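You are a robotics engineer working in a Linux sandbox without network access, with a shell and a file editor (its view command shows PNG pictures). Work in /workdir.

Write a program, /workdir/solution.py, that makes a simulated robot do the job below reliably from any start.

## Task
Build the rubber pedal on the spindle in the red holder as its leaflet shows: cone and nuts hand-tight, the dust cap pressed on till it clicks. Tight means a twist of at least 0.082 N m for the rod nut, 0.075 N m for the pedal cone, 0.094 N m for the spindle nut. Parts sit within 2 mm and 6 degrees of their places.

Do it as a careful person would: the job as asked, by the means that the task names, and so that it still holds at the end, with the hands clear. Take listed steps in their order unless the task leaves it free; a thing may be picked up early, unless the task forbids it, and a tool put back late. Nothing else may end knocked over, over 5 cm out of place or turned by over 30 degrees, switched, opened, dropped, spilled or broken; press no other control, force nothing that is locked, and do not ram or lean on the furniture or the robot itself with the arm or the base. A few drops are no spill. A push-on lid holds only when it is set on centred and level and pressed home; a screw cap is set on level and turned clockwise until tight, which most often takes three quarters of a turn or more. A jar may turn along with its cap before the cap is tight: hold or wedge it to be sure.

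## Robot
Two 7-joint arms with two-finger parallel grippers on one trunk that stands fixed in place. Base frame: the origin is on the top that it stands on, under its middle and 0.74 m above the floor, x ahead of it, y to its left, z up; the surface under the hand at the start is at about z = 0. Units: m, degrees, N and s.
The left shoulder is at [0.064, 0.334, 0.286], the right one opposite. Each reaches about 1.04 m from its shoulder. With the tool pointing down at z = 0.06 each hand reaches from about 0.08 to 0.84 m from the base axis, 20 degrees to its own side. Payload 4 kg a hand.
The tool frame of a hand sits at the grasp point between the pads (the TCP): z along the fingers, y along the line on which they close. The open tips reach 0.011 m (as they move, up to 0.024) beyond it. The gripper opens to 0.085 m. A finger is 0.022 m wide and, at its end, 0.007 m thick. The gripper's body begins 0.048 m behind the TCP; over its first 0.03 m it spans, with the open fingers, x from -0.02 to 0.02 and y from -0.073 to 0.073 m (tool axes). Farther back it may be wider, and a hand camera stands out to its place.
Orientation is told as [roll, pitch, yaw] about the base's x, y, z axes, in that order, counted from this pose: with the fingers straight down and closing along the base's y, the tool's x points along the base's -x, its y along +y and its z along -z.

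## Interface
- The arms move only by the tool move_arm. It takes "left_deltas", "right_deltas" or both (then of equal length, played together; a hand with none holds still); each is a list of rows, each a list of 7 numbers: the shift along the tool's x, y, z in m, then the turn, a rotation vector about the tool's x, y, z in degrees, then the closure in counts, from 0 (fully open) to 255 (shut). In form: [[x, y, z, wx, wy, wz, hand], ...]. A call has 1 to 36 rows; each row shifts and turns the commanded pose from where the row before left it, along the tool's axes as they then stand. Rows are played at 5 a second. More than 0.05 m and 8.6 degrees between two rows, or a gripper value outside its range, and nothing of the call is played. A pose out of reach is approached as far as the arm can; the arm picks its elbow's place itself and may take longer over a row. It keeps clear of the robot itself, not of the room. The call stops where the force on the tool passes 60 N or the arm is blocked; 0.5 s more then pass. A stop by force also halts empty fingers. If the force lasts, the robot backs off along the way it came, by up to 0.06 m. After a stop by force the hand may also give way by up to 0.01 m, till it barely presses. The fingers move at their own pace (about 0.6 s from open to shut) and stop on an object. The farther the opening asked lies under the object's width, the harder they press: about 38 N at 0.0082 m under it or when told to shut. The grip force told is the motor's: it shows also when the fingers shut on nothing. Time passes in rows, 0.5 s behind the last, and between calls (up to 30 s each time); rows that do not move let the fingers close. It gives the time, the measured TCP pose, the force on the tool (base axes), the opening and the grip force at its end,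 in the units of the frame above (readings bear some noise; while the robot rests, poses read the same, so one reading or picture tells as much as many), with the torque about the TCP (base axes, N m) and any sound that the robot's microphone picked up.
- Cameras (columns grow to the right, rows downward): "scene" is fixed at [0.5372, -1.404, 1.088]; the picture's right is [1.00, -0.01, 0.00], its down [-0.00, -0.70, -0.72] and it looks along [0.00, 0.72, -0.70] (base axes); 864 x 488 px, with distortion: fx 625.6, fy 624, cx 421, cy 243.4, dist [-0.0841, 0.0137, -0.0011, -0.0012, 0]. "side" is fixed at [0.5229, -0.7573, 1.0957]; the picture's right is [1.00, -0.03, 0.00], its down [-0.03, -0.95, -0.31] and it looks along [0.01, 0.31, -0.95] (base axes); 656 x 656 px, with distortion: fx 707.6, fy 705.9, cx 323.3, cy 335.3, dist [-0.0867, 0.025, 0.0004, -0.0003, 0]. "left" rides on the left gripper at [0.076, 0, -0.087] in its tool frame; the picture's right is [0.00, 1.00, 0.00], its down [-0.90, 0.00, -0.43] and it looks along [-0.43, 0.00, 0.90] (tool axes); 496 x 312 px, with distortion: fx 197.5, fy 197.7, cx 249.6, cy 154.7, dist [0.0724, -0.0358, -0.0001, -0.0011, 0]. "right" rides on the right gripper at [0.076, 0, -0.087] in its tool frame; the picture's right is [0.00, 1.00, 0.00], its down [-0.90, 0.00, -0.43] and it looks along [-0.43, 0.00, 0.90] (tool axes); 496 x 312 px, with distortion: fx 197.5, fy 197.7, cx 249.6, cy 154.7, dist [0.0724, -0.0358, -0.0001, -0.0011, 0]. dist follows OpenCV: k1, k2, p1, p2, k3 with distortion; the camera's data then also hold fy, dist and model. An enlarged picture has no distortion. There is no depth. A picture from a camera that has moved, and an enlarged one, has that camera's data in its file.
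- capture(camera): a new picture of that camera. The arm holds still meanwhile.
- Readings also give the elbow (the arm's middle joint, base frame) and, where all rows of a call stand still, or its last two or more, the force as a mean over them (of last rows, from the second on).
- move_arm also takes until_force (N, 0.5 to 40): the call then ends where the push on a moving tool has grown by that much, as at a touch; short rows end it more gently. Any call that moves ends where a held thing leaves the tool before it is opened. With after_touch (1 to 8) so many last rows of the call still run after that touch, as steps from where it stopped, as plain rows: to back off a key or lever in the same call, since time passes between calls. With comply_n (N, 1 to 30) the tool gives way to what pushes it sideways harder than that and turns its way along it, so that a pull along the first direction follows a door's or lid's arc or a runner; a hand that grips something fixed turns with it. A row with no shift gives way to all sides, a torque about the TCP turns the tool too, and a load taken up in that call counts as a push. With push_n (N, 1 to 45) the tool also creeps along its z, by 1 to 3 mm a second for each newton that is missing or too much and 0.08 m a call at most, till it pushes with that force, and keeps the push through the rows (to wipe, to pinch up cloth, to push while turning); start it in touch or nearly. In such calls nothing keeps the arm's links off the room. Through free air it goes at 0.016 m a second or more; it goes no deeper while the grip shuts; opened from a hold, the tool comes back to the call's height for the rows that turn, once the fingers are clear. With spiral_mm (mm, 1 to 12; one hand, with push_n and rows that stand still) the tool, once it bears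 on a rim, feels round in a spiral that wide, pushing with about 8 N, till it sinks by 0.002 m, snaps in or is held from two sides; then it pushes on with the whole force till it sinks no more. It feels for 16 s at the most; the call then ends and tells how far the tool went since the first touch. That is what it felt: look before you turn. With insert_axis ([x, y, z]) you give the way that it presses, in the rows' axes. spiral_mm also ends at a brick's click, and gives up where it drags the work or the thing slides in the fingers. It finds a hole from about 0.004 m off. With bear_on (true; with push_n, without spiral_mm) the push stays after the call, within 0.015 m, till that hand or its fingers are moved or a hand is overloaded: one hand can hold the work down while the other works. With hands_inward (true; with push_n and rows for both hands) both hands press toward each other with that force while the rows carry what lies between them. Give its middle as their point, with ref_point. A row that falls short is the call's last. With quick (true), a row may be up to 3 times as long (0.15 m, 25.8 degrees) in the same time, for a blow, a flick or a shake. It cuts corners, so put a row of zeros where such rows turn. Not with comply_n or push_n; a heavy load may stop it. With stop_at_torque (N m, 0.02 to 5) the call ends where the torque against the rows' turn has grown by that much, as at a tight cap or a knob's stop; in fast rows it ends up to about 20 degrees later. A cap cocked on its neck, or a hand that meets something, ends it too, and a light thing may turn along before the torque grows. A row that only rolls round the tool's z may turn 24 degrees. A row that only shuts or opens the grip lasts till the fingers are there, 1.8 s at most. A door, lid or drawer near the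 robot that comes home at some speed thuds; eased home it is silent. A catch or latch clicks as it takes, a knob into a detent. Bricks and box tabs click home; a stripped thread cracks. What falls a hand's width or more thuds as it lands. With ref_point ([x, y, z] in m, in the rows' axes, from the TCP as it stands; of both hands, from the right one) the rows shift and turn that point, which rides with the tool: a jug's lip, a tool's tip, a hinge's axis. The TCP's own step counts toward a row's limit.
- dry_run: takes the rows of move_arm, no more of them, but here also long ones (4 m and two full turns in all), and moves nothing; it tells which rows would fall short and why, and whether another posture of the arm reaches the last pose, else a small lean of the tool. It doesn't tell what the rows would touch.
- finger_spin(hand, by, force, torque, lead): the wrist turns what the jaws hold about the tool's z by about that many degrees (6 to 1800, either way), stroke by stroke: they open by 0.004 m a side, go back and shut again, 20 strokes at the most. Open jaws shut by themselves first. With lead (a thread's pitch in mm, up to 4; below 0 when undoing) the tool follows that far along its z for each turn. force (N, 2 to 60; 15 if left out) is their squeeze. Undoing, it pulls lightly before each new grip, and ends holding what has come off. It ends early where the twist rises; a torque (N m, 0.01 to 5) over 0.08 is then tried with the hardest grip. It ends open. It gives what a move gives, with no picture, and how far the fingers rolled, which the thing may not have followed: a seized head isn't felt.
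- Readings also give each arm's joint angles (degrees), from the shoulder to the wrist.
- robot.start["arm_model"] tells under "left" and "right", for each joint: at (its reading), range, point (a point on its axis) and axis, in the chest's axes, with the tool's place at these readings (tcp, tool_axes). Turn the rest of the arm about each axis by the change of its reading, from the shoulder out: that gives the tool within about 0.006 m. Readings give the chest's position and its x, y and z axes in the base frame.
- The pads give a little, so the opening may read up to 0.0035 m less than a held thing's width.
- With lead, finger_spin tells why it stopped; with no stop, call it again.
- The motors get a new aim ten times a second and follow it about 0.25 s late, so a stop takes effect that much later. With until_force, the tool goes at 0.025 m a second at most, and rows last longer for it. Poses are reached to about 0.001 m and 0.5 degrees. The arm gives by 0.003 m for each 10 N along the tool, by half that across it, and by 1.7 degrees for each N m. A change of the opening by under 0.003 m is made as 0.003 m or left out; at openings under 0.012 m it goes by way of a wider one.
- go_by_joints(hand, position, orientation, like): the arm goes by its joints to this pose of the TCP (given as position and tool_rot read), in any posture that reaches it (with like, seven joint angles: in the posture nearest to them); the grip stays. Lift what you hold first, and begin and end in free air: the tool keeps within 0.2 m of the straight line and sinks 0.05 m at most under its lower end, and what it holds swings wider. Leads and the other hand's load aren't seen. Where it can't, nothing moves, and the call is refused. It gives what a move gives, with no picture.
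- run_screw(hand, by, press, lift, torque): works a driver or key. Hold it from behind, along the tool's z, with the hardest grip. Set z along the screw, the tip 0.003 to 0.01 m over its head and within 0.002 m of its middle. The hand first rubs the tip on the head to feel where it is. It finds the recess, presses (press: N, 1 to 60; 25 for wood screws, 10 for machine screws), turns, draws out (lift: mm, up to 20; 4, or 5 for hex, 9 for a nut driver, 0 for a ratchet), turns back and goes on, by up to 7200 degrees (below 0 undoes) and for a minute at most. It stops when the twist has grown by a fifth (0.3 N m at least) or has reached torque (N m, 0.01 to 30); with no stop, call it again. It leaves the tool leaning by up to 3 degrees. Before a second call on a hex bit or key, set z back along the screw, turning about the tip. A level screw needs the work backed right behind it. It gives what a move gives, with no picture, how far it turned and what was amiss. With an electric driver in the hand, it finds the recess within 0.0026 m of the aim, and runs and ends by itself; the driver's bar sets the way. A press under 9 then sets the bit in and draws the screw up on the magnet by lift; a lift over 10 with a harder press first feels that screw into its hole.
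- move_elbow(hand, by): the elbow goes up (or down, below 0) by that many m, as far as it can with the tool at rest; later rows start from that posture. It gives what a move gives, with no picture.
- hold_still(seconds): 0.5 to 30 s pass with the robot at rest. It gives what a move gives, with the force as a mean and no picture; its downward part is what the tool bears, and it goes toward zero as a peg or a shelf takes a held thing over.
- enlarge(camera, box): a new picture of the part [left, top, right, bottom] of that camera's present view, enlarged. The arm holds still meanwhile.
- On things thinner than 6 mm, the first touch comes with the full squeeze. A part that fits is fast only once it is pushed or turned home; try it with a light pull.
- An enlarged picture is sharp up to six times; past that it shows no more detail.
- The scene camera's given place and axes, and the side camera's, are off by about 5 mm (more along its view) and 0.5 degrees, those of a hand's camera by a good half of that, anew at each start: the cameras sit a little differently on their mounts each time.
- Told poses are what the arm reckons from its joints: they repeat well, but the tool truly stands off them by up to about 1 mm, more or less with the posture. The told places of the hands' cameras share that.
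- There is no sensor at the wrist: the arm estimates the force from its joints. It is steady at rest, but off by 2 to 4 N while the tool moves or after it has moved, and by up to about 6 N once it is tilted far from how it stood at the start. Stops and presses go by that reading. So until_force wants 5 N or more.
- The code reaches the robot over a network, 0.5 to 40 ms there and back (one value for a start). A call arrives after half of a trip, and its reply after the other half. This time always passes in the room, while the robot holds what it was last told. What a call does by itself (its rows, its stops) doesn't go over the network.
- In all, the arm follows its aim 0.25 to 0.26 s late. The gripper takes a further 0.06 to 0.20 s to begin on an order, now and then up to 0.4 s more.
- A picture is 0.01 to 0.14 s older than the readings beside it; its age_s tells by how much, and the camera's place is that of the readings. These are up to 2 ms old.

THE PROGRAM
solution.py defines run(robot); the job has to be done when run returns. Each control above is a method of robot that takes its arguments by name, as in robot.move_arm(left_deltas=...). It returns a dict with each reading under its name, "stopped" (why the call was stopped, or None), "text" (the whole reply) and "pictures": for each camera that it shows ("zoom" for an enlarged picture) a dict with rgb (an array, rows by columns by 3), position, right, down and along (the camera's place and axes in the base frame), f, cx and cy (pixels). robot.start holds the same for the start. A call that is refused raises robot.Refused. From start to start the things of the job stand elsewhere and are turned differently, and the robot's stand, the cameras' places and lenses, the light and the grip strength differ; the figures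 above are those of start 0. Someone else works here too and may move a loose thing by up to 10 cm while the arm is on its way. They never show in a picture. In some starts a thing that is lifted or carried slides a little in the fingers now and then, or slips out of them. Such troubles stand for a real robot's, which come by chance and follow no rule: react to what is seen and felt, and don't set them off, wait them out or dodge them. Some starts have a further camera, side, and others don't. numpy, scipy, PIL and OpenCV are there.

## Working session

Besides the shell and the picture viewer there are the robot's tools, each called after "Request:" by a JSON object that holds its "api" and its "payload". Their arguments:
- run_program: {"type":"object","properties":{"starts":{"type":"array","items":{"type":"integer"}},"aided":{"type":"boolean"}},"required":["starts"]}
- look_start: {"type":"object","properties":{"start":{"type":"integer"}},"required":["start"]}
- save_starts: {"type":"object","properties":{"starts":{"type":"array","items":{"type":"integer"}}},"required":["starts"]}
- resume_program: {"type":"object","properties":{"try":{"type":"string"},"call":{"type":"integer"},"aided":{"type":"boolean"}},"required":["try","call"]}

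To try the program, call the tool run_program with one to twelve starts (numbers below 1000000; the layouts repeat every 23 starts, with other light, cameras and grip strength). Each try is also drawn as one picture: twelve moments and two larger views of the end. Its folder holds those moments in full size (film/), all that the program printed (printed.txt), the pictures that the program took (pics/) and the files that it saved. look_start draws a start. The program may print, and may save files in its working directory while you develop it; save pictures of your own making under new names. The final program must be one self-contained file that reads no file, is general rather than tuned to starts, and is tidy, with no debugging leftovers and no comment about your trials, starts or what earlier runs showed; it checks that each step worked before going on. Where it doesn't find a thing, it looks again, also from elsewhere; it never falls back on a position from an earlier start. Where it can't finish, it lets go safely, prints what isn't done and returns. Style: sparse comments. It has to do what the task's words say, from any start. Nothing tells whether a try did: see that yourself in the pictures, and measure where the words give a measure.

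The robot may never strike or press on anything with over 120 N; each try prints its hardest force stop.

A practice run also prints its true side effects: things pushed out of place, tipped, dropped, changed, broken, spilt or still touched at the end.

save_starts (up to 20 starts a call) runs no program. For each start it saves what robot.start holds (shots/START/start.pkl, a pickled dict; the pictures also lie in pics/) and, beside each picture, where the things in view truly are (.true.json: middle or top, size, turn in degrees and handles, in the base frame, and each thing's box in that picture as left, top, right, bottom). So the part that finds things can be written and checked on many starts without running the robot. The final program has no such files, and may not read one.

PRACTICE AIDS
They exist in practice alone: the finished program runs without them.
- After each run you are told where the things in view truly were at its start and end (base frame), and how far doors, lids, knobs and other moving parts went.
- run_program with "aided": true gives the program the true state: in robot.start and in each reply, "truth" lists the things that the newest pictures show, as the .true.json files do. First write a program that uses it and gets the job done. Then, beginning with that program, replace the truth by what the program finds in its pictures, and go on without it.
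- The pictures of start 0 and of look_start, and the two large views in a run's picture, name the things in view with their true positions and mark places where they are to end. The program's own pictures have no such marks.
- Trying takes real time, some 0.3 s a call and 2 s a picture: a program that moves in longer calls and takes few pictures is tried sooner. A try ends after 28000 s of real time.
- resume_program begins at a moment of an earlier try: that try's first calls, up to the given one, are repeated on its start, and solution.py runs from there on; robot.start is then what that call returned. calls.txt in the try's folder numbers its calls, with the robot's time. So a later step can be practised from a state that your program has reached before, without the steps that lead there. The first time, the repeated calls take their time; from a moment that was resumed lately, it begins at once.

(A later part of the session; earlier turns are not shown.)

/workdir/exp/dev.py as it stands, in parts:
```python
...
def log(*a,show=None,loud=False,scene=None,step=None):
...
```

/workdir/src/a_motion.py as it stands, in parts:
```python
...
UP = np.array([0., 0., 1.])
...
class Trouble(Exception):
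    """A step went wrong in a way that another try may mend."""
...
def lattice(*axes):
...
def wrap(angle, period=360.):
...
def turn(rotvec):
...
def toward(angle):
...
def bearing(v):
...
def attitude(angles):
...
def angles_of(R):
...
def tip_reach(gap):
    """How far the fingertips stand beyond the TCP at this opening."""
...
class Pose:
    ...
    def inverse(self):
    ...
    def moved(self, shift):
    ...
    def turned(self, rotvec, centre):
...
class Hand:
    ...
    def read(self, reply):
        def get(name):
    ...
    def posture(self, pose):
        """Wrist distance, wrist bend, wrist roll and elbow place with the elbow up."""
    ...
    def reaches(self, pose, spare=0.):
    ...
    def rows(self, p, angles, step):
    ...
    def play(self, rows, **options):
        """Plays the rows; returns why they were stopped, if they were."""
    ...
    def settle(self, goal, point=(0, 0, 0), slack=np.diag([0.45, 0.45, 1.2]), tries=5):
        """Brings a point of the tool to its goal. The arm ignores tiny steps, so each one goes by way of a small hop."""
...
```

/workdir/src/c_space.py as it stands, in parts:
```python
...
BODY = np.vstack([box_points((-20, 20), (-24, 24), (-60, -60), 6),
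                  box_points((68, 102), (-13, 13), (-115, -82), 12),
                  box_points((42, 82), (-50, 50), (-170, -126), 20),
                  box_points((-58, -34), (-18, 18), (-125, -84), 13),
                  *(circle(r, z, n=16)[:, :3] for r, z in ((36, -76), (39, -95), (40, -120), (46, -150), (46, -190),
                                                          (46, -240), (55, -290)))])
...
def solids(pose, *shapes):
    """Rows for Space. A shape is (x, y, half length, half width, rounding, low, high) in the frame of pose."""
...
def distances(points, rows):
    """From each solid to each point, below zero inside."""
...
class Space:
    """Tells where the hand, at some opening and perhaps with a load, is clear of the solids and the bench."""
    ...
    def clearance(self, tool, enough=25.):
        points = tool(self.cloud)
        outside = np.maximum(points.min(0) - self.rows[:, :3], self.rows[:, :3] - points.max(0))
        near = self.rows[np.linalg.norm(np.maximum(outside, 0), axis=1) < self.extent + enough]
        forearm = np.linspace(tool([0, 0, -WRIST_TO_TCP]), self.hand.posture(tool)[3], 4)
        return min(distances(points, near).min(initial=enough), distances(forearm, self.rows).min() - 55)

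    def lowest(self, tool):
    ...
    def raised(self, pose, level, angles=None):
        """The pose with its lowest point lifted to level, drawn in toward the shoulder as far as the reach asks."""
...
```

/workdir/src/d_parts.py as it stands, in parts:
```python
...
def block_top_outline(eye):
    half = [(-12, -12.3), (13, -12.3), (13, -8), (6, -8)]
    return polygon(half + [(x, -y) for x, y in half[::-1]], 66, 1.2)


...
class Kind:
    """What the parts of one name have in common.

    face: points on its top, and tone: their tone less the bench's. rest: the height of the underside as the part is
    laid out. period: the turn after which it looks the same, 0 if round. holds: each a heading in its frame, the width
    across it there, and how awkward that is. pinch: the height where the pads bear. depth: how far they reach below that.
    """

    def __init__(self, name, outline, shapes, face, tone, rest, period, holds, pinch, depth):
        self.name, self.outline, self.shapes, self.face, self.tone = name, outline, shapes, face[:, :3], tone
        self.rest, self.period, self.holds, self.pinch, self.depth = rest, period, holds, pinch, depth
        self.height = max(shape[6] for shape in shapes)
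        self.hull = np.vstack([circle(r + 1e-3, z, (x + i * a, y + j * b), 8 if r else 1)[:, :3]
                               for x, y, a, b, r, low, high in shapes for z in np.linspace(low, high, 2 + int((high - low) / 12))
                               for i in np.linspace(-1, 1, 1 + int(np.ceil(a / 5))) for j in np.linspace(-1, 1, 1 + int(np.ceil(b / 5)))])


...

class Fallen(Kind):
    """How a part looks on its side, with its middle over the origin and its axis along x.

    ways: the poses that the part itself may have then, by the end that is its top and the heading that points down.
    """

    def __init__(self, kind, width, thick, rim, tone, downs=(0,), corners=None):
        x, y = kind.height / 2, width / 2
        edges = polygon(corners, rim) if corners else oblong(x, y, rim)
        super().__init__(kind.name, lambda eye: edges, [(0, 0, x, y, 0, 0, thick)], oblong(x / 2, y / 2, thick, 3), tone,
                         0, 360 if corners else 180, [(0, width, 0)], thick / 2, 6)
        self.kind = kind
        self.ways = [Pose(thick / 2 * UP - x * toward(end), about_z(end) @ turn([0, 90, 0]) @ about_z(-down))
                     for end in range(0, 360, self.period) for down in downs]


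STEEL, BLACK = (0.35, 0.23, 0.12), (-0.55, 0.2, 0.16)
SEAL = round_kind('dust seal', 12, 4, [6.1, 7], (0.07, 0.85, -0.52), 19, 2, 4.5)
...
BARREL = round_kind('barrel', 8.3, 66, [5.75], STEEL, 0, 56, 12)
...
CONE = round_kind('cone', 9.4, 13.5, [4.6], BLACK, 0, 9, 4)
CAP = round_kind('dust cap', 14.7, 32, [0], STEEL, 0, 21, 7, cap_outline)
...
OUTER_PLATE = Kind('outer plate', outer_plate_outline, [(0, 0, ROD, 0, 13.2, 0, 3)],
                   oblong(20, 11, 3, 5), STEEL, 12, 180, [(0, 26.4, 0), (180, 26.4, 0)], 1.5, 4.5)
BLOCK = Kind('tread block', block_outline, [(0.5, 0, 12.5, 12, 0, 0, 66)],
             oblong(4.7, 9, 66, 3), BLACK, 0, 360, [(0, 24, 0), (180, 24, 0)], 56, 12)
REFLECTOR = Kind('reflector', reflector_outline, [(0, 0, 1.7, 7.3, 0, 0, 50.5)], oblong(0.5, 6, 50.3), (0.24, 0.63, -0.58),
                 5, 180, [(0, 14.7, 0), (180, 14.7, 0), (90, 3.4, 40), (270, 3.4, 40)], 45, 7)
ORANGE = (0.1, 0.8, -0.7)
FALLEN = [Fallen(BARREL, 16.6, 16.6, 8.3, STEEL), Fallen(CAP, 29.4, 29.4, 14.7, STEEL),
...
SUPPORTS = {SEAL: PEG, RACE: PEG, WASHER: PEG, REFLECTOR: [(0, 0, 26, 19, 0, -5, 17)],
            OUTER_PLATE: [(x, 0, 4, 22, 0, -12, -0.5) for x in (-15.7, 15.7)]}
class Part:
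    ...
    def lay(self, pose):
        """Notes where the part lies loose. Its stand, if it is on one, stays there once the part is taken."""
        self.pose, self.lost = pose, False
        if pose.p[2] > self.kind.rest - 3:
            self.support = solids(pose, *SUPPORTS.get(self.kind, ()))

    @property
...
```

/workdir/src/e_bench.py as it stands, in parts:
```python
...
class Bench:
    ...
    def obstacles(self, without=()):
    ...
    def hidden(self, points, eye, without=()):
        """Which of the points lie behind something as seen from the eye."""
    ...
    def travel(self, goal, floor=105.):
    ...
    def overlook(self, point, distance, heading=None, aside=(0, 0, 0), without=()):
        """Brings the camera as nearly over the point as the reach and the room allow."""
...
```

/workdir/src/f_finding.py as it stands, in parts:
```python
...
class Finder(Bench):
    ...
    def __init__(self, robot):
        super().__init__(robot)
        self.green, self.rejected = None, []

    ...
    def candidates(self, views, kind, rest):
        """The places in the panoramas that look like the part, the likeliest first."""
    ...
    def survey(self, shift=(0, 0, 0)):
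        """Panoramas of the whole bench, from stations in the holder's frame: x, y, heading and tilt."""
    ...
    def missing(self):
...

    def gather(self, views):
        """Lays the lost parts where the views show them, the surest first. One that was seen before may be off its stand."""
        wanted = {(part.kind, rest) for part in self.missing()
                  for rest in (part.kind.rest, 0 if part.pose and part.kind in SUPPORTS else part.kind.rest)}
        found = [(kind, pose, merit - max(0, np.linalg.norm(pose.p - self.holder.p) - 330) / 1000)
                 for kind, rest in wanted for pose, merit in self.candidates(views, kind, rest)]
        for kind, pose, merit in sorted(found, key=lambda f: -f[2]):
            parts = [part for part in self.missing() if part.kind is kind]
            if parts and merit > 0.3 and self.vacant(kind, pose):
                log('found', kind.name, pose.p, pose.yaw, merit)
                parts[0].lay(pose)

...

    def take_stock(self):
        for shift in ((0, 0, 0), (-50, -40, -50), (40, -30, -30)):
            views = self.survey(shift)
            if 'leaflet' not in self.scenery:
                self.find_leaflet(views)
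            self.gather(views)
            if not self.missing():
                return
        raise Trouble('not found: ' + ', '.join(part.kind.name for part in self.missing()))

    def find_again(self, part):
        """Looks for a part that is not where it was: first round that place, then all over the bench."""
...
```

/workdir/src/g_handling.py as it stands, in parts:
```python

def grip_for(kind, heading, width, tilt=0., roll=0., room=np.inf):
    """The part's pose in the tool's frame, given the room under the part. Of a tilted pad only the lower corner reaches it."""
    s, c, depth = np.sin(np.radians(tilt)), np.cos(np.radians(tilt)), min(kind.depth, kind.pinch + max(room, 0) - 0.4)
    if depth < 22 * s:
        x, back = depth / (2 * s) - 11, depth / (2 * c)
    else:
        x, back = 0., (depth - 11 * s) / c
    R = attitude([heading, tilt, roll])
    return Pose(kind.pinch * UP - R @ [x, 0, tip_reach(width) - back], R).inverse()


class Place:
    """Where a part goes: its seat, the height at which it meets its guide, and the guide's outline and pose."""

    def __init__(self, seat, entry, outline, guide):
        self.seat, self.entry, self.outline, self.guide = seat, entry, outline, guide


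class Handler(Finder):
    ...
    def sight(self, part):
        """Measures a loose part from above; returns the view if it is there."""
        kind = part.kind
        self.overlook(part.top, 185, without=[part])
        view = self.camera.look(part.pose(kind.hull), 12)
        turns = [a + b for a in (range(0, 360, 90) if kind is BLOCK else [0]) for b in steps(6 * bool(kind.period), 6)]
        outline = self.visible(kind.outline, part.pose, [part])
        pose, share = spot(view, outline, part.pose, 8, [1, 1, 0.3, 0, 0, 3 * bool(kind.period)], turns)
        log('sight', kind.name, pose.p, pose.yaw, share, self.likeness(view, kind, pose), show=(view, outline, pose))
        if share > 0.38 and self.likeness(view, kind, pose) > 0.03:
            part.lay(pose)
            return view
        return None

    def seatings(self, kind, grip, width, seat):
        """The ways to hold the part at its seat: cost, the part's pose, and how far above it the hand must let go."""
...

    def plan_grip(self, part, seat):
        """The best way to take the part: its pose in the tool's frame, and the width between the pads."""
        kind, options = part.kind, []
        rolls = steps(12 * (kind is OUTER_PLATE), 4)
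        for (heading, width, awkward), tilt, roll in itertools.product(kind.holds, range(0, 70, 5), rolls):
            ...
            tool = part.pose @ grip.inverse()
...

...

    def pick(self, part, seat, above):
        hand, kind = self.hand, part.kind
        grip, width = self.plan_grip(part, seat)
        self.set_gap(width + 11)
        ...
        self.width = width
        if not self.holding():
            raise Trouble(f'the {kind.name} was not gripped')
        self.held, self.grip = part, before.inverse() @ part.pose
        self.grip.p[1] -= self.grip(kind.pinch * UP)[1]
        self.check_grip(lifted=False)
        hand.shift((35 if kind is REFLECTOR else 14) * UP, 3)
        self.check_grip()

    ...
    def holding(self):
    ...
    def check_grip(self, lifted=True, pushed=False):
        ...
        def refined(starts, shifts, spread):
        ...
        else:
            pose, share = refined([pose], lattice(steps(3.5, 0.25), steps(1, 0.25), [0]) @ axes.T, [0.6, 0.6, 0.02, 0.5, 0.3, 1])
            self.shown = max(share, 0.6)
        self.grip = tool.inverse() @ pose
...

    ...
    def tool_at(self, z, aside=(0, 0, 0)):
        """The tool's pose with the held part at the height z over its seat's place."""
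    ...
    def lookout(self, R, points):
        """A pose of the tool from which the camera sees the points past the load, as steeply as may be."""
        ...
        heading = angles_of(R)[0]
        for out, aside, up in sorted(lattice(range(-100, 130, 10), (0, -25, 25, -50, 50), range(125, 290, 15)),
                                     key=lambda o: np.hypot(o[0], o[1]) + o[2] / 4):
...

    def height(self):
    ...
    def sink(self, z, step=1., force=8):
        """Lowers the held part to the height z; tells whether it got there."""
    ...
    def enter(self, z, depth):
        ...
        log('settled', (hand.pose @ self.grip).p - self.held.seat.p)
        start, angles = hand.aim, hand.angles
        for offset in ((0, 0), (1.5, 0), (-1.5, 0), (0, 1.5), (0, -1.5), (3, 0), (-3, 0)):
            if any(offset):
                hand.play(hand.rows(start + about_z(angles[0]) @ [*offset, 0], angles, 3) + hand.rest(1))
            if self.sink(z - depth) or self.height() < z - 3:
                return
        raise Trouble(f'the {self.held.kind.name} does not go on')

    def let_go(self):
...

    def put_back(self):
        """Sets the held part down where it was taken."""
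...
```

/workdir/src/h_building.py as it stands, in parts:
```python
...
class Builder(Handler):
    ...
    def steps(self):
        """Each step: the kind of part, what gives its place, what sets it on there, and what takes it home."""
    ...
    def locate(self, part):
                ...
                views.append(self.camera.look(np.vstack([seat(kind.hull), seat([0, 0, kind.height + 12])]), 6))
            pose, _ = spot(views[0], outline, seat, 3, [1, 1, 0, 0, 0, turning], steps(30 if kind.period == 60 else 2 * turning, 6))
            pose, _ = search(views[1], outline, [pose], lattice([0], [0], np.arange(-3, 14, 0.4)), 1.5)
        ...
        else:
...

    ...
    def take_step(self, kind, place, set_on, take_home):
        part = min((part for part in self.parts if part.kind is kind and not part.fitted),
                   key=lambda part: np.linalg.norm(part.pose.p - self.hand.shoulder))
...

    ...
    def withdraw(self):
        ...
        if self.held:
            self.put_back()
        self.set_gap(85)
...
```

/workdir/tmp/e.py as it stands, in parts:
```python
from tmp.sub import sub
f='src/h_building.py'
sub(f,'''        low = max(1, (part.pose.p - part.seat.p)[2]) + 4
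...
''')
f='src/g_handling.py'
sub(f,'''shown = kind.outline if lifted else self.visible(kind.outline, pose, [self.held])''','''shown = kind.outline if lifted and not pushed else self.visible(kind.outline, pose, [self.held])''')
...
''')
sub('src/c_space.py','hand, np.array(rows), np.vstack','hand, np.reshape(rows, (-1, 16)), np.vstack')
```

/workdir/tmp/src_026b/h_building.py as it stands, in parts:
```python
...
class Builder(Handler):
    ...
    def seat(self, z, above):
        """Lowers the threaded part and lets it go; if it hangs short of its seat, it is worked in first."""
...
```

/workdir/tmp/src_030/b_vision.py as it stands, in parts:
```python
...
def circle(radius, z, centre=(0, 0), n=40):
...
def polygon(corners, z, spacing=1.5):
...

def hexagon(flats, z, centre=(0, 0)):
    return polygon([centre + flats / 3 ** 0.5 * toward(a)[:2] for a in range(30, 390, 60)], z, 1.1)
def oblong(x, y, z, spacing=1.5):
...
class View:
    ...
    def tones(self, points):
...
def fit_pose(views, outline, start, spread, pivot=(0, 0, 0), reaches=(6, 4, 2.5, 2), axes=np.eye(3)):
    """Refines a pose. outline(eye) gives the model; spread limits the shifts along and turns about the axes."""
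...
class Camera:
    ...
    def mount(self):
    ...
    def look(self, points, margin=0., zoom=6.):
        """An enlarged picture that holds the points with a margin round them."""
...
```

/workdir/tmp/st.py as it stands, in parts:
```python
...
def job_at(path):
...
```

View /workdir/start0/pics/000_scene.png

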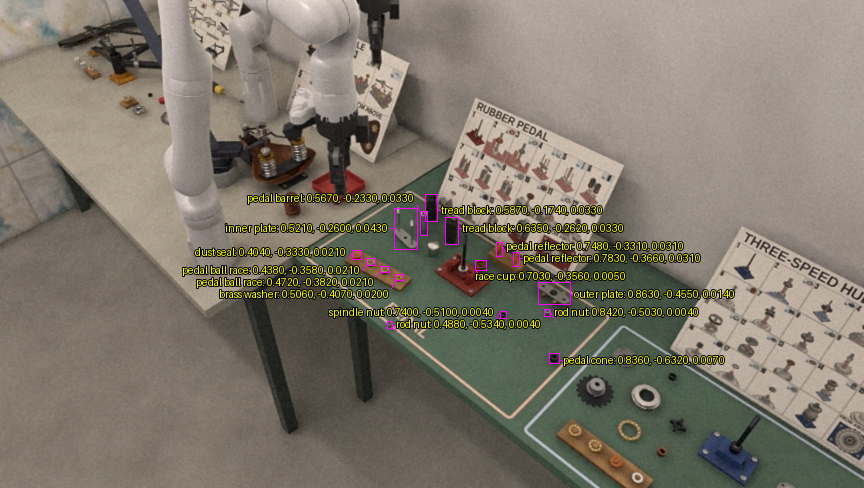

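```bash
cd /workdir && cat tmp/sv.py; cat > tmp/t50.py <<'E'
from tmp.st import *
P=[]
for f in sorted(glob.glob('runs/03[01]_*/state_0.pkl')+glob.glob('runs/026_*/state_0.pkl')):
    try: j=job_at(f[5:])
    except Exception as e: print(f,e); continue
    q=np.array([j.holder.inverse()(p.pose.p)[:2] for p in j.parts]); P.append(q)
    r=[np.linalg.norm((p.pose.p-j.hand.shoulder)[:2]) for p in j.parts]
    print(f.split('/')[1],q.min(0).round(),q.max(0).round(),'near',np.linalg.norm(q,axis=1).min().round(),'r',np.round([min(r),max(r)]),(np.array(r)>729).sum())
im=np.zeros((500,900,3),np.uint8)
for q in np.vstack(P): cv2.circle(im,(int(450+q[0]),int(250-q[1])),3,(255,255,255),-1)
cv2.circle(im,(450,250),30,(0,0,255),1); s=j.holder.inverse()(j.hand.shoulder); print(s); cv2.circle(im,(int(450+s[0]),int(250-s[1])),729,(0,255,0),1)
cv2.imwrite('tmp/m1.png',im)
E
./py tmp/t50.py
```

```text
from exp.off import *
import json,time,glob
G={'log':lambda *a,**k:None}; exec(source(*[f.split('/')[-1][:-3] for f in sorted(glob.glob('/workdir/src/*.py'))]),G); globals().update(G)
TRUE={'dust seal':SEAL,'pedal ball race':RACE,'inner plate':INNER_PLATE,'pedal barrel':BARREL,'tread block':BLOCK,'pedal reflector':REFLECTOR,'outer plate':OUTER_PLATE,'race cup':CUP,'brass washer':WASHER,'rod nut':ROD_NUT,'pedal cone':CONE,'spindle nut':SPINDLE_NUT}
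STARTS=[1,2,3,4,5,6,8,11,15,18]
def data(s,run='022'):
    V=[v for v in views(G,f'{run}_start{s}') if v.label=='pano']; H=Pose(*extra(f'{run}_start{s}')['holder'])
    T=[Part(TRUE[t['name']],Pose([1000*t['centre'][0],1000*t['centre'][1],TRUE[t['name']].rest],about_z(t['yaw']))) for t in json.load(open(f'shots/{s%23}/pics/000_scene.true.json'))['things']]
    return V,H,T
026_start1 [-312. -212.] [302. 126.] near 107.0 r [383. 875.] 3
026_start11 [-189. -194.] [305. 109.] near 86.0 r [337. 888.] 4
026_start3 [-304. -192.] [294.  95.] near 90.0 r [312. 859.] 2
026_start4 [-268. -183.] [306. 180.] near 81.0 r [312. 938.] 3
026_start5 [-320. -186.] [274. 197.] near 90.0 r [336. 815.] 2
026_start6 [-286. -207.] [274. 105.] near 85.0 r [332. 863.] 3
026_start7 [-245. -196.] [326. 137.] near 73.0 r [295. 893.] 3
026_start8 [-298. -215.] [350. 161.] near 75.0 r [240. 932.] 4
026_start9 [-276. -181.] [314. 138.] near 106.0 r [288. 914.] 3
030_start10 [-269. -201.] [324. 103.] near 85.0 r [383. 910.] 2
030_start12 [-241. -161.] [208. 124.] near 89.0 r [352. 797.] 2
030_start13 [-297. -218.] [248.  72.] near 90.0 r [279. 830.] 3
030_start14 [-275. -200.] [332. 121.] near 79.0 r [293. 880.] 3
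030_start15 [-268. -186.] [249. 190.] near 102.0 r [438. 806.] 4
030_start16 [-288. -203.] [303.  99.] near 109.0 r [280. 801.] 3
030_start17 [-244. -191.] [308. 123.] near 79.0 r [316. 884.] 4
030_start18 [-316. -199.] [358. 121.] near 123.0 r [282. 818.] 3
030_start19 [-293. -194.] [320. 142.] near 79.0 r [289. 907.] 4
030_start2 [-213. -199.] [285. 215.] near 97.0 r [357. 950.] 2
030_start5 [-320. -186.] [273. 196.] near 90.0 r [336. 815.] 2
030_start6 [-286. -207.] [275. 105.] near 86.0 r [332. 863.] 3
031_start0 [-218. -224.] [299. 106.] near 56.0 r [341. 829.] 3
031_start11 [-189. -194.] [305. 109.] near 86.0 r [336. 888.] 4
031_start12 [-241. -161.] [208. 124.] near 89.0 r [352. 797.] 2
031_start16 [-288. -204.] [303.  99.] near 109.0 r [281. 801.] 3
031_start3 [-304. -193.] [294.  93.] near 90.0 r [312. 859.] 2
031_start5 [-320. -186.] [274. 196.] near 91.0 r [336. 815.] 2
[-408.4  -434.74  285.97]
```

```bash
cd /workdir && cp -r src tmp/src_031 && cat > tmp/p1.py <<'E'
from tmp.sub import sub
D='src/d_parts.py'
sub(D,'''    across it there, and how awkward that is. pinch: the height where the pads bear. depth: how far they reach below that.
    """

''','''    across it there, and how awkward that is. pinch: the height where the pads bear. depth: how far they reach below that.
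    """
    tilts, ways = range(0, 70, 5), [Pose([0, 0, 0])]

''')
sub(D,'''        self.height = max(shape[6] for shape in shapes)
''','''        self.height, self.upright = max(shape[6] for shape in shapes), self
''')
s=open(D).read(); a=s.index('class Fallen'); b=s.index('STEEL, BLACK')
s=s[:a]+'''class Fallen(Kind):
    """How a part looks on its side, with its middle over the origin and its axis along x.

    ways: the poses that the part itself may have in that frame, one for each end that may be its top.
    """
    tilts = range(-35, 60, 5)

    def __init__(self, upright, edges, width, thick, tone, period=180, down=0):
        x, y = upright.height / 2, width / 2
        super().__init__(upright.name, lambda eye: edges, [(0, 0, x, y, 0, 0, thick)], oblong(x / 2, y / 2, thick, 3), tone,
                         0, period, [(0, width, 0), (180, width, 0)], thick / 2, 6)
        self.upright = upright
        self.ways = [Pose(thick / 2 * UP - x * toward(end), about_z(end) @ turn([0, 90, 0]) @ about_z(-down))
                     for end in range(0, 360, period)]


'''+s[b:]
a=s.index('ORANGE = '); b=s.index('KIT = ')
s=s[:a]+'''ORANGE = (0, 0.7, -0.68)
CONE_SIDE = mirrored([(-6.7, -6.2), (-3.5, -6.2), (-3.5, -9.4), (6.7, -9.4)], 9.4)
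FALLEN = [Fallen(BARREL, oblong(33, 6.3, 15), 16.6, 16.6, STEEL), Fallen(CAP, oblong(15, 11.5, 26), 29.4, 29.4, STEEL),
          Fallen(BLOCK, oblong(33, 12.25, 24.5), 24.5, 24.5, BLACK), Fallen(CONE, CONE_SIDE, 18.8, 18.8, BLACK, 360),
          Fallen(REFLECTOR, oblong(25.25, 7.3, 3.4), 14.7, 3.4, ORANGE),
          Fallen(REFLECTOR, oblong(25.25, 1.7, 14.6), 3.4, 14.6, ORANGE, down=90)]
'''+s[b:]
open(D,'w').write(s)
sub(D,'''    half = [(-12, -12.3), (13, -12.3), (13, -8), (6, -8)]
    return polygon(half + [(x, -y) for x, y in half[::-1]], 66, 1.2)
''','''    return mirrored([(-12, -12.3), (13, -12.3), (13, -8), (6, -8)], 66, 1.2)
''')
sub('src/b_vision.py','''def hexagon(''','''def mirrored(half, z, spacing=1.5):
    return polygon(half + [(x, -y) for x, y in half[::-1]], z, spacing)


def hexagon(''')
sub(D,'''        if pose.p[2] > self.kind.rest - 3:
            self.support = solids(pose, *SUPPORTS.get(self.kind, ()))
''','''        if self.kind in SUPPORTS and pose.p[2] > self.kind.rest - 3:
            self.support = solids(pose, *SUPPORTS[self.kind])
''')
sub('src/c_space.py','''        return min(distances(points, near).min(initial=enough), distances(forearm, self.rows).min() - 55)
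''','''        return min(distances(points, near).min(initial=enough), distances(forearm, self.rows).min() - 55, tool(BODY)[:, 2].min())
''')
F='src/f_finding.py'
s=open(F).read(); a=s.index('    def gather('); b=s.index('    def take_stock')
s=s[:a]+'''    def gather(self, views, least=0.3):
        """Lays the lost parts where the views show them, the surest first. One that was seen before may have fallen."""
        wanted = {(part.kind.upright, part.kind.upright.rest) for part in self.missing()}
        strays = {part.kind.upright for part in self.missing() if part.pose}
        wanted |= {(kind, 0) for kind in [*SUPPORTS, *FALLEN] if kind.upright in strays}
        found = [(kind, pose, merit - self.doubt(kind, pose))
                 for kind, rest in wanted for pose, merit in self.candidates(views, kind, rest)]
        for kind, pose, merit in sorted(found, key=lambda f: -f[2]):
            parts = [part for part in self.missing() if part.kind.upright is kind.upright]
            if parts and merit > least and self.vacant(kind, pose):
                log('found', kind.name, type(kind).__name__, kind.height, pose.p, pose.yaw, merit)
                parts[0].kind = kind
                parts[0].lay(pose)

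    def doubt(self, kind, pose):
        failures = sum(other is kind and np.linalg.norm(pose.p - place) < 7 for other, place in self.failures)
        return 0.2 * failures + max(0, np.linalg.norm(pose.p - self.holder.p) - 330) / 1000

    def vacant(self, kind, pose):
        footprints = np.array(self.scenery['holder'] + [row for part in self.parts for row in part.solids()])
        footprints[:, 14] = 200
        return distances(pose(kind.face), footprints).min() > 0

    def give_up_on(self, part):
        """The part is not where, or not how, it seemed to lie."""
        self.failures.append((part.kind, part.pose.p))
        part.lost = True

'''+s[b:]
open(F,'w').write(s)
sub(F,'self.green, self.rejected = None, []','self.green, self.failures = None, []')
sub(F,'''    def take_stock(self):
        for shift in ((0, 0, 0), (-50, -40, -50), (40, -30, -30)):
            views = self.survey(shift)
''','''    def take_stock(self, earlier=()):
        for shift in ((0, 0, 0), (-50, -40, -50), (40, -30, -30)):
            views = [*earlier, *self.survey(shift)]
''')
sub(F,'''        self.gather(views)
        if part.lost:
            self.take_stock()''','''        self.gather(views, 0.5)
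        if part.lost:
            self.take_stock(views)''')
H='src/g_handling.py'
s=open(H).read(); a=s.index('def grip_for'); b=s.index('class Place')
s=s[:a]+'''def grip_for(kind, heading, width, tilt=0., roll=0., room=np.inf, way=Kind.ways[0]):
    """The part's pose in the tool's frame, given the room under the part. Of a tilted pad only the lower corner reaches it."""
    s, c, depth = np.sin(np.radians(abs(tilt))), np.cos(np.radians(tilt)), min(kind.depth, kind.pinch + max(room, 0) - 0.4)
    if depth < 22 * s:
        x, back = np.sign(tilt) * (depth / (2 * s) - 11), depth / (2 * c)
    else:
        x, back = 0., (depth - 11 * s) / c
    R = attitude([heading, tilt, roll])
    return Pose(way(kind.upright.pinch * UP) - R @ [x, 0, tip_reach(width) - back], R).inverse()


'''+s[b:]
a=s.index('    def plan_grip'); b=s.index('    def pick(')
s=s[:a]+'''    def ways(self, part):
        """How a part may be turned. Of a block or cap on its side, a look at both ends tells which is the top."""
        kind, scores = part.kind.upright, []
        if kind is part.kind or kind not in (BLOCK, CAP):
            return part.kind.ways
        for way in part.kind.ways:
            pose = part.pose @ way
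            top = pose(kind.height * UP)
            self.overlook(top, 140, aside=120 * pose.R[:, 2], without=[part])
            view = self.camera.look(top, 26)
            scores.append(self.top_likeness(view, kind, pose))
        return [part.kind.ways[np.argmax(scores)]]

    def top_likeness(self, view, kind, pose):
        outline = block_top_outline if kind is BLOCK else kind.outline
        fits = [fit_pose([view], outline, pose @ Pose([0, 0, 0], about_z(a)), [1, 1, 1, 0, 0, 0]) for a in range(0, 360, 90)]
        seen, share = max(fits, key=lambda f: f[1])
        log('end', share, [round(f[1], 2) for f in fits], np.median(view.tones(pose(kind.face)), 0) - self.green, show=(view, outline, seen))
        return share

    def plan_grip(self, part, seat):
        """The best way to take the part: its pose in the tool's frame, the width between the pads, and how it is turned."""
        kind, options = part.kind, []
        rolls = steps(12 * (kind is OUTER_PLATE), 4)
        for way, (heading, width, awkward), tilt, roll in itertools.product(self.ways(part), kind.holds, kind.tilts, rolls):
            grip = grip_for(kind, heading, width, tilt, roll, (part.pose.p - self.holder.p)[2], way)
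            tool, slant = part.pose @ grip.inverse(), 180 - (grip @ way).lean
            if slant < 91 and self.hand.reaches(tool, 3) and self.hand.reaches(tool.moved(30 * UP), 3):
                twist = abs(self.hand.posture(tool)[2])
                cost = slant / 2 + 8 * abs(roll) + twist / 20 + max(0, twist - 130) / 3 + awkward
                options.append((cost, grip, width, way, tool, (way, heading * bool(kind.period), tilt, roll)))
        best, spaces, seated = (np.inf,), {}, {}
        for cost, grip, width, way, tool, key in sorted(options, key=lambda o: o[0]):
            if cost >= best[0]:
                break
            if key not in seated:
                seated[key] = min((o[0] for o in self.seatings(kind.upright, grip @ way, width, seat)), default=np.inf)
                if kind.upright is BLOCK and kind is not BLOCK:
                    seated[key] = 0
            cost += seated[key]
            if cost < best[0]:
                space = spaces.setdefault(width, Space(self.hand, self.obstacles([part]), width + 11))
                room = min(space.clearance(tool), 2 * space.clearance(tool.moved(30 * UP)) - 4)
                blind = self.hidden(part.pose(kind.face[::3]), tool(self.camera.mount.p) + 18 * UP, [part]).mean()
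                cost += 4 * max(0, 9 - room) + 15 * blind if room > 1 else np.inf
                best = min(best, (cost, grip, width, way, room), key=lambda o: o[0])
        if best[0] == np.inf:
            raise Trouble(f'the {kind.name} cannot be reached')
        log('grip', kind.name, best[0], angles_of((part.pose @ best[1].inverse()).R), best[2], 'room', best[4], 'slant', 180 - (best[1] @ best[3]).lean)
        return best[1:4]

    def fetch(self, part, seat):
        """Takes a loose part up, wherever it has got to. A fallen block is stood up first, to see where its slot faces."""
        for _ in range(6):
            if part.lost:
                self.find_again(part)
            above, fallen = self.sight(part), part.kind in FALLEN
            if not above:
                self.give_up_on(part)
                continue
            self.pick(part, seat, above)
            if not (fallen and part.kind is BLOCK):
                return
            self.set_down(self.free_place())
        raise Trouble(f'the {part.kind.name} was not found again')

'''+s[b:]
a=s.index('    def put_back')
s=s[:a]+'''    def free_place(self):
        """A pose on the bench in front of the holder at which the held part can be stood up."""
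        hand, space = self.hand, Space(self.hand, self.obstacles(), self.width + 6)
        places = self.holder(lattice(range(-220, 221, 20), range(-140, 61, 20), [0]))
        room = np.minimum(distances(places, np.array(self.obstacles())).min(0), 70)
        for place in places[np.argsort(np.abs(np.linalg.norm(places - hand.shoulder, axis=1) - 620) / 10 - room)]:
            for pose in sorted((Pose(place, about_z(yaw)) for yaw in range(0, 360, 15)),
                               key=lambda pose: abs(hand.posture(pose @ self.grip.inverse())[2])):
                tools = [pose.moved(z * UP) @ self.grip.inverse() for z in (0, 35, 105, 150)]
                if all(hand.reaches(tool, 10) and space.clearance(tool) > 10 for tool in tools):
                    return pose
        raise Trouble(f'there is no room to stand the {self.held.kind.name} up')

    def set_down(self, pose):
        tool = pose @ self.grip.inverse()
        self.travel(tool.moved(35 * UP))
        self.hand.settle(tool.moved(20 * UP))
        self.hand.shift(-23 * UP, 1.5, until_force=6)
        self.let_go()
'''
open(H,'w').write(s)
sub(H,'grip, width = self.plan_grip(part, seat)','grip, width, way = self.plan_grip(part, seat)')
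sub(H,'''        if not self.holding():
            raise Trouble(f'the {kind.name} was not gripped')
        self.held, self.grip = part, before.inverse() @ part.pose
        self.grip.p[1] -= self.grip(kind.pinch * UP)[1]
''','''        if not self.holding():
            self.give_up_on(part)
            raise Trouble(f'the {kind.name} was not gripped')
        part.kind, part.pose = kind.upright, part.pose @ way
        self.held, self.grip = part, before.inverse() @ part.pose
        self.grip.p[1] -= self.grip(part.kind.pinch * UP)[1]
''')
sub(H,'''        turns = [a + b for a in (range(0, 360, 90) if kind is BLOCK else [0]) for b in steps(6 * bool(kind.period), 6)]
''','''        turns = [a + b for a in (range(0, 360, 90) if kind is BLOCK else [0]) for b in kind.turns]
''')
sub(D,'''        self.height, self.upright =''','''        self.turns = steps(30 if period == 60 else 6 * bool(period), 6)
        self.height, self.upright =''')
B='src/h_building.py'
sub(B,"steps(30 if kind.period == 60 else 2 * turning, 6))","kind.turns)")
sub(B,"if part.kind is kind and not part.fitted),","if part.kind.upright is kind and not part.fitted),")
sub(B,"self.put_back()","self.set_down(self.held.pose)")
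sub(H,'''            pose, share = refined([pose], lattice(steps(3.5, 0.25), steps(1, 0.25), [0]) @ axes.T, [0.6, 0.6, 0.02, 0.5, 0.3, 1])
''','''            axes = np.c_[np.cross(tool.R[:, 1], UP), tool.R[:, 1], UP]
            pose, share = refined([pose], lattice(steps(3.5, 0.25), steps(1, 0.25), [0]) @ axes.T, [0.6, 0.6, 0.02, 0.5, 0.3, 1])
''') if False else None
sub(H,'''        start, angles = hand.aim, hand.angles
        for offset in ((0, 0), (1.5, 0), (-1.5, 0), (0, 1.5), (0, -1.5), (3, 0), (-3, 0)):
            if any(offset):
                hand.play(hand.rows(start + about_z(angles[0]) @ [*offset, 0], angles, 3) + hand.rest(1))
            if self.sink(z - depth) or self.height() < z - 3:
                return
''','''        start, angles, stood = hand.aim, hand.angles, z
        for far, side in [(0, 0), *itertools.product((1.3, 2.6), (0, 180, 60, 240, 120, 300))]:
            if far:
                hand.play(hand.rows(start + far * toward(angles[0] + side), angles, 3) + hand.rest(1))
            if self.sink(z - depth) or self.height() < stood - 2.3:
                return
            stood = max(stood, self.height())
''')
E
./py tmp/p1.py && grep -n "axes" src/g_handling.py
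```

```text
183:        pose, pivot, axes = tool @ grip, kind.pinch * UP, tool.R
193:            return fit_pose([view], outline, start, spread, pivot, (4, 3, 2.5, 2), axes)
199:            slides = [(UP, 0, 0.03)] if pushed else [(UP, 0.3 * kind.height + 2, 0.15), (np.cross(axes[:, 1], UP), 0.3 * long, 0.25)]
202:                starts = [before.turned(angle * axes[:, 1] + yaw * UP, before(pivot)) for angle in steps(swing, 2)]
206:            pose, share = refined([pose], lattice(steps(3.5, 0.25), steps(1, 0.25), [0]) @ axes.T, [0.6, 0.6, 0.02, 0.5, 0.3, 1])
```

```bash
cd /workdir && cat > tmp/p2.py <<'E'
from tmp.sub import sub
H='src/g_handling.py'
sub(H,'''        pose, pivot, axes = tool @ grip, kind.pinch * UP, tool.R
''','''        pose, pivot = tool @ grip, kind.pinch * UP
        axes = np.c_[np.cross(tool.R[:, 1], pose.R[:, 2]), tool.R[:, 1], pose.R[:, 2]]
''')
sub(H,'slant < 91','slant < 81')
sub(H,'range(-100, 130, 10)','range(-220, 221, 10)')
E
./py tmp/p2.py; cat > tmp/t51.py <<'E'
# offline: plans for random lying poses
from tmp.st import *
import sys,random
from multiprocessing import Pool
FALLEN=G['FALLEN']
STEP={0:[3],1:[16],2:[4,5],3:[13],4:[6,7],5:[6,7]}
def one(arg):
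    fi,seed=arg; rng=random.Random(seed*7+fi); L=[]
    G['log']=lambda *a,**k:L.append(a)
    s=rng.choice([12,13,16,17,18,19,6]); st=rng.choice(STEP[fi]); j=job_at(f'030_start{s}/state_{st}.pkl'); sh=FALLEN[fi]
    kind,place,*_=j.steps()[st]; pl=place()
    part=min((p for p in j.parts if p.kind is kind and not p.fitted),key=lambda p:np.linalg.norm(p.pose.p-j.hand.shoulder))
    home=part.pose.p; part.lost=True; rows=np.array(j.obstacles())
    for _ in range(500):
        u=rng.random(); p=(home*u+(1-u)*(j.holder.p-[90,0,0]))*[1,1,0]+[rng.gauss(0,35),rng.gauss(0,35),j.holder.p[2]]; pose=Pose(p,about_z(rng.uniform(0,360)))
        if distances(pose(sh.hull),rows).min()>1: break
    part.kind=sh; part.lay(pose); free=distances(pose(sh.hull),rows).min()
    j.ways=lambda part:part.kind.ways[:1] if kind in (BLOCK,CAP) else part.kind.ways
    t=time.time(); out=f'{kind.name}{sh.height:.0f} st{st} r{np.linalg.norm((p-j.hand.shoulder)[:2]):.0f} yaw{wrap(pose.yaw-bearing(p-j.hand.shoulder)):.0f} free{free:.0f} '
    try:
        g,w,way=j.plan_grip(part,pl.seat); a=L[-1]; out+=f'c{a[2]:.0f} {a[3].round()} room {a[6]:.1f} slant {a[8]:.0f} '
        tool=pose@g.inverse(); j.hand.gap=w+11; j.space().way(j.space().raised(j.hand.pose,200),tool.moved(25*UP),105)
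        part.kind=kind; j.held,j.grip,j.width=part,g@way,w; j.hand.gap=w; tool=tool.moved(14*UP)
        if kind is BLOCK:
            q=j.free_place(); j.space().way(tool,(q@j.grip.inverse()).moved(35*UP),105); out+=f'stand {j.holder.inverse()(q.p).round()} {angles_of((q@j.grip.inverse()).R).round()}'
        else:
            _,part.seat,above=j.seatings(kind,j.grip,w,pl.seat)[0]; R=(part.seat@j.grip.inverse()).R; out+=f'seat {angles_of(R).round()} above {above} '
            lo=j.lookout(R,pl.guide(pl.outline(300*UP)[:,:3])); out+=f'eye {(lo(j.camera.mount.p)-pl.guide(pl.outline(300*UP)[:,:3]).mean(0)).round()}'
            j.space().way(tool,lo,105); j.space().way(lo,j.tool_at(pl.entry+6+0.3*kind.height),105)
    except Trouble as e: out='!!! '+out+str(e)
    return out+f' {time.time()-t:.0f}s'
if __name__=='__main__':
    n=int(sys.argv[2])
    with Pool(os.cpu_count()) as P: R=P.map(one,[(fi,s) for fi in eval(sys.argv[1]) for s in range(n)],1)
    print(*(R if len(sys.argv)<4 else [r for r in R if r[0]=='!']),sep='\n'); print(sum(r[0]=='!' for r in R),'of',len(R))
E
nproc; time OMP_NUM_THREADS=1 ./py tmp/t51.py "range(6)" 8
```

```text
2
barrel17 st3 r538 yaw174 free10 c66 [  4. -10.   0.] room 9.3 slant 80 seat [45. 80.  0.] above 0 eye [ -64. -134.  125.] 1s
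!!! barrel17 st3 r566 yaw10 free29 c39 [21. 15.  0.] room 25.0 slant 75 seat [-135.  -75.    0.] above 0 the pedal cannot be seen past the part 1s
barrel17 st3 r473 yaw-134 free36 c41 [57. 25. -0.] room 12.6 slant 65 seat [-135.  -65.   -0.] above 0 eye [-135. -134.  125.] 1s
barrel17 st3 r431 yaw74 free18 c38 [-102.   55.    0.] room 11.4 slant 35 seat [135. -35.  -0.] above 0 eye [-50.  49. 125.] 1s
barrel17 st3 r337 yaw134 free17 c46 [147.  45.   0.] room 9.6 slant 45 seat [135. -45.   0.] above 0 eye [-71.  71. 125.] 1s
barrel17 st3 r404 yaw88 free50 c40 [-77.  55.   0.] room 24.5 slant 35 seat [135. -35.   0.] above 0 eye [-49.  50. 125.] 1s
!!! barrel17 st3 r506 yaw155 free35 c41 [-28.  15.  -0.] room 22.1 slant 75 seat [-135.  -75.   -0.] above 0 the pedal cannot be seen past the part 1s
!!! barrel17 st3 r493 yaw174 free7 c55 [ 4. 10.  0.] room 5.5 slant 80 seat [-135.  -80.   -0.] above 0 the pedal cannot be seen past the part 1s
dust cap29 st16 r450 yaw-125 free42 c39 [55. 25. -0.] room 25.0 slant 65 seat [165. -65.  -0.] above 0 eye [-184.   49.  125.] 0s
!!! dust cap29 st16 r474 yaw33 free61 c54 [-149.   15.    0.] room 13.8 slant 75 seat [-180.  -75.   -0.] above 0 the pedal cannot be seen past the part 1s
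dust cap29 st16 r510 yaw-109 free22 c37 [70. 35. -0.] room 24.6 slant 55 seat [165. -55.  -0.] above 0 eye [-135.   36.  125.] 1s
!!! dust cap29 st16 r418 yaw80 free9 c66 [-97.  15.   0.] room 3.5 slant 75 seat [-180.  -75.   -0.] above 0 the pedal cannot be seen past the part 1s
!!! dust cap29 st16 r583 yaw-168 free23 c37 [ 4. 20.  0.] room 20.9 slant 70 seat [180. -70.  -0.] above 0 the pedal cannot be seen past the part 0s
!!! dust cap29 st16 r874 yaw-58 free101 the dust cap cannot be reached 0s
!!! dust cap29 st16 r664 yaw-125 free34 the dust cap cannot be reached 1s
dust cap29 st16 r602 yaw115 free6 c32 [-55.  45.   0.] room 9.6 slant 45 seat [165. -45.  -0.] above 0 eye [-97.  26. 125.] 0s
tread block24 st4 r492 yaw-66 free7 c52 [-69. -25.   0.] room 4.6 slant 65 stand [-140.   60.    0.] [-75.  65.   0.] 0s
tread block24 st5 r518 yaw112 free22 c30 [122. -35.   0.] room 25.0 slant 55 stand [  40. -120.    0.] [90. 55. -0.] 0s
tread block24 st5 r495 yaw149 free39 c28 [147. -35.   0.] room 25.0 slant 55 stand [  40. -120.    0.] [90. 55. -0.] 0s
tread block24 st5 r496 yaw150 free62 c28 [131. -35.   0.] room 25.0 slant 55 stand [-140.   60.    0.] [-75.  55.   0.] 0s
tread block24 st5 r439 yaw1 free45 c28 [ -8. -35.   0.] room 23.0 slant 55 stand [-160.   60.    0.] [-75.  55.   0.] 0s
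tread block24 st4 r543 yaw-113 free89 c30 [-132.  -35.    0.] room 25.0 slant 55 stand [  40. -120.    0.] [90. 55. -0.] 0s
tread block24 st4 r494 yaw36 free30 c45 [ 42. -35.   0.] room 5.0 slant 55 stand [  40. -120.    0.] [90. 55. -0.] 0s
!!! tread block24 st4 r481 yaw-106 free10 the tread block cannot be reached 0s
!!! cone19 st13 r558 yaw27 free18 the cone cannot be reached 1s
!!! cone19 st13 r615 yaw178 free22 the cone cannot be reached 0s
!!! cone19 st13 r653 yaw-94 free44 c63 [96. 15. -0.] room 11.2 slant 75 seat [-150.  -75.   -0.] above 9 the pedal cannot be seen past the part 2s
!!! cone19 st13 r662 yaw47 free33 c83 [-126.   10.    0.] room 5.8 slant 80 seat [150. -80.  -0.] above 9 the pedal cannot be seen past the part 1s
!!! cone19 st13 r477 yaw44 free57 c59 [-130.   50.    0.] room 16.4 slant 40 there is no free way for the hand 2s
!!! cone19 st13 r526 yaw161 free32 c60 [-10.  15.  -0.] room 19.9 slant 75 seat [-150.  -75.   -0.] above 9 the pedal cannot be seen past the part 1s
cone19 st13 r508 yaw108 free16 c68 [-68.  50.  -0.] room 5.3 slant 40 seat [105. -40.   0.] above 4 eye [-20.  77. 125.] 2s
!!! cone19 st13 r599 yaw141 free29 the cone cannot be reached 2s
reflector3 st7 r511 yaw22 free2 c85 [-156.  -35.   -0.] room 9.0 slant 55 seat [-45.  55.   0.] above 18 eye [-99.  28. 170.] 0s
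reflector3 st7 r471 yaw-130 free21 c84 [48. 35.  0.] room 8.9 slant 55 seat [135. -55.  -0.] above 18 eye [-99.  99. 125.] 1s
reflector3 st6 r539 yaw-114 free13 c85 [63. 55.  0.] room 14.2 slant 35 seat [134. -35.  -0.] above 22 eye [-56.  58. 125.] 1s
reflector3 st6 r669 yaw-63 free15 c97 [-60.  40.   0.] room 6.5 slant 50 seat [134. -50.  -0.] above 26 eye [-90.  94. 125.] 1s
!!! reflector3 st6 r541 yaw10 free3 c102 [-171.  -35.    0.] room 17.6 slant 55 there is no free way for the hand 0s
reflector3 st7 r646 yaw-95 free4 c57 [78. 55. -0.] room 14.1 slant 35 seat [135. -35.  -0.] above 12 eye [-57.  57. 125.] 0s
reflector3 st7 r495 yaw12 free12 c102 [-169.  -35.    0.] room 4.7 slant 55 seat [-45.  55.  -0.] above 18 eye [-92.  22. 170.] 0s
!!! reflector3 st6 r575 yaw-162 free4 c99 [ 7. 20.  0.] room 20.4 slant 70 seat [134. -70.   0.] above 30 the pedal cannot be seen past the part 0s
reflector15 st7 r708 yaw-82 free16 c145 [-94.  30.   0.] room 1.2 slant 60 seat [-136.  -60.    0.] above 35 eye [-122. -118.  125.] 0s
!!! reflector15 st7 r663 yaw7 free12 the reflector cannot be reached 0s
reflector15 st6 r608 yaw151 free33 c110 [-38.  35.   0.] room 12.0 slant 55 seat [-135.  -55.   -0.] above 35 eye [-99. -99. 125.] 0s
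reflector15 st6 r583 yaw52 free7 c104 [46. 45.  0.] room 25.0 slant 45 seat [-135.  -45.   -0.] above 30 eye [-78. -78. 125.] 1s
reflector15 st6 r631 yaw-119 free18 c99 [55. 45.  0.] room 13.7 slant 45 seat [-136.  -45.   -0.] above 30 eye [-79. -77. 125.] 0s
reflector15 st6 r534 yaw78 free23 c102 [74. 45.  0.] room 25.0 slant 45 seat [-136.  -45.   -0.] above 30 eye [-79. -76. 125.] 1s
!!! reflector15 st6 r534 yaw162 free41 c112 [-7. 15.  0.] room 25.0 slant 75 seat [-135.  -75.    0.] above 35 the pedal cannot be seen past the part 0s
!!! reflector15 st7 r525 yaw141 free51 c113 [-43.  15.   0.] room 16.9 slant 75 seat [-135.  -75.    0.] above 35 the pedal cannot be seen past the part 1s
21 of 48
real	0m16.539s
user	0m31.653s
sys	0m0.182s
```

```bash
cd /workdir && cat > tmp/t52.py <<'E'
# offline: can the standard righting grip be seated?
from tmp.st import *
FALLEN=G['FALLEN']; G['log']=lambda *a,**k:None
STEP={0:[3],1:[16],3:[13],4:[6,7],5:[6,7]}
for fi,sts in STEP.items():
  for st in sts:
   for tilt in (-35,-40):
    out=[]
    for s in (12,13,16,17,18,19,6):
        j=job_at(f'030_start{s}/state_{st}.pkl'); sh=FALLEN[fi]
        kind,place,*_=j.steps()[st]; pl=place()
        part=[p for p in j.parts if p.kind is kind and not p.fitted][0]; w=sh.holds[0][1]; way=sh.ways[0]
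        g=grip_for(sh,0,w,tilt,0,0,way); low=g.inverse()(BODY)[:,2].min()
        j.held,j.grip,j.width=part,g@way,w; j.hand.gap=w
        try:
            o=j.seatings(kind,j.grip,w,pl.seat)
            if not o: out.append('NONE'); continue
            _,part.seat,above=o[0]; T=part.seat@j.grip.inverse(); R=T.R; t=f'{angles_of(R)[0]:.0f}/{above}/b{j.hand.posture(T)[1]:.0f}r{j.hand.posture(T)[2]:.0f}'
            lo=j.lookout(R,pl.guide(pl.outline(300*UP)[:,:3])); e=lo(j.camera.mount.p)-pl.guide(pl.outline(300*UP)[:,:3]).mean(0); t+=f' e{np.hypot(*e[:2]):.0f},{e[2]:.0f}'
            j.space().way(lo,j.tool_at(pl.entry+6+0.3*kind.height),105); out.append(t)
        except Trouble as e: out.append('!'+t+str(e)[:12])
    print(kind.name,sh.height,st,tilt,'low %.0f'%low,' | '.join(out))
E
./py tmp/t52.py
```

```text
barrel 16.6 3 -35 low 37 -45/0/b51r-147 e78,140 | -45/0/b51r-147 e86,155 | -45/0/b52r-147 e84,155 | -45/0/b52r-147 e78,140 | -45/0/b52r-148 e78,140 | -45/0/b51r-147 e84,155 | 45/0/b54r145 e86,155
barrel 16.6 3 -40 low 25 -45/0/b47r-139 e71,155 | -45/0/b47r-140 e71,155 | -45/0/b47r-139 e71,155 | -45/0/b47r-140 e71,155 | -45/0/b47r-140 e71,155 | -45/0/b47r-140 e71,155 | 45/0/b49r138 e78,155
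dust cap 29.4 16 -35 low 43 -75/0/b77r-128 e78,125 | -75/0/b77r-129 e71,125 | -75/0/b78r-129 e78,125 | -75/0/b77r-129 e71,125 | 105/0/b108r124 e78,125 | -75/0/b77r-129 e78,125 | 90/0/b98r126 e78,125
dust cap 29.4 16 -40 low 31 105/0/b106r123 e64,125 | 105/0/b104r124 e64,125 | 105/0/b104r124 e64,125 | 105/0/b104r124 e64,125 | 105/0/b104r125 e64,125 | 105/0/b104r124 e64,125 | -75/0/b68r-127 e64,125
cone 18.8 13 -35 low 38 -90/12/b93r-126 e74,125 | !105/12/b108r124 e71,125there is no  | -90/9/b93r-127 e74,125 | -90/9/b93r-127 e71,125 | !105/9/b107r124 e74,125there is no  | -90/9/b93r-127 e74,125 | -105/12/b103r-125 e78,140
cone 18.8 13 -40 low 26 -90/9/b90r-125 e64,125 | 105/9/b104r125 e64,125 | -75/9/b74r-127 e64,125 | -90/9/b90r-126 e64,125 | 105/9/b103r125 e64,125 | -90/9/b90r-126 e64,125 | 90/9/b94r126 e64,125
reflector 3.4 6 -35 low 35 -45/26/b49r-144 e94,170 | -46/26/b50r-144 e103,170 | -45/26/b50r-145 e94,170 | -46/26/b50r-144 e103,170 | -46/26/b50r-145 e103,170 | -45/26/b50r-145 e94,170 | -45/26/b46r-150 e103,170
reflector 3.4 6 -40 low 23 -45/26/b45r-136 e78,170 | -46/26/b46r-136 e86,170 | -45/26/b45r-137 e78,170 | -46/26/b46r-136 e86,170 | -46/26/b45r-137 e86,170 | -45/26/b45r-137 e86,170 | -45/26/b41r-142 e86,170
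reflector 3.4 7 -35 low 35 -45/18/b54r-148 e94,170 | -45/18/b54r-149 e103,170 | -44/18/b53r-150 e94,170 | -45/18/b54r-149 e103,170 | -46/18/b54r-149 e103,170 | -45/18/b54r-149 e94,170 | -45/18/b50r-156 e103,170
reflector 3.4 7 -40 low 23 -45/18/b49r-141 e86,170 | -45/18/b49r-142 e86,170 | -44/18/b49r-142 e78,170 | -45/18/b49r-142 e86,170 | -46/18/b50r-142 e86,170 | -45/18/b49r-142 e78,170 | -45/18/b45r-148 e93,170
reflector 14.6 6 -35 low 36 45/35/b51r142 e94,170 | 44/35/b50r144 e94,170 | 45/35/b51r143 e94,170 | 44/35/b50r144 e94,170 | 44/35/b50r144 e94,170 | 45/35/b51r143 e94,170 | 45/35/b55r138 e94,170
reflector 14.6 6 -40 low 24 45/35/b46r134 e78,170 | 44/30/b45r136 e78,170 | 45/30/b46r135 e78,170 | 44/30/b45r136 e78,170 | 44/35/b46r136 e78,170 | 45/30/b46r135 e78,170 | 45/30/b51r131 e78,170
reflector 14.6 7 -35 low 36 45/35/b49r155 e94,170 | 45/35/b49r156 e94,170 | 46/35/b50r155 e94,170 | 45/35/b49r156 e94,170 | 44/35/b49r157 e94,170 | 45/35/b50r156 e94,170 | 45/35/b53r150 e94,170
reflector 14.6 7 -40 low 24 45/30/b44r147 e78,170 | 45/35/b44r148 e78,170 | 46/30/b44r147 e78,170 | 45/30/b44r148 e86,170 | 44/35/b44r149 e78,170 | 45/30/b44r148 e78,170 | 45/30/b48r143 e78,170
```

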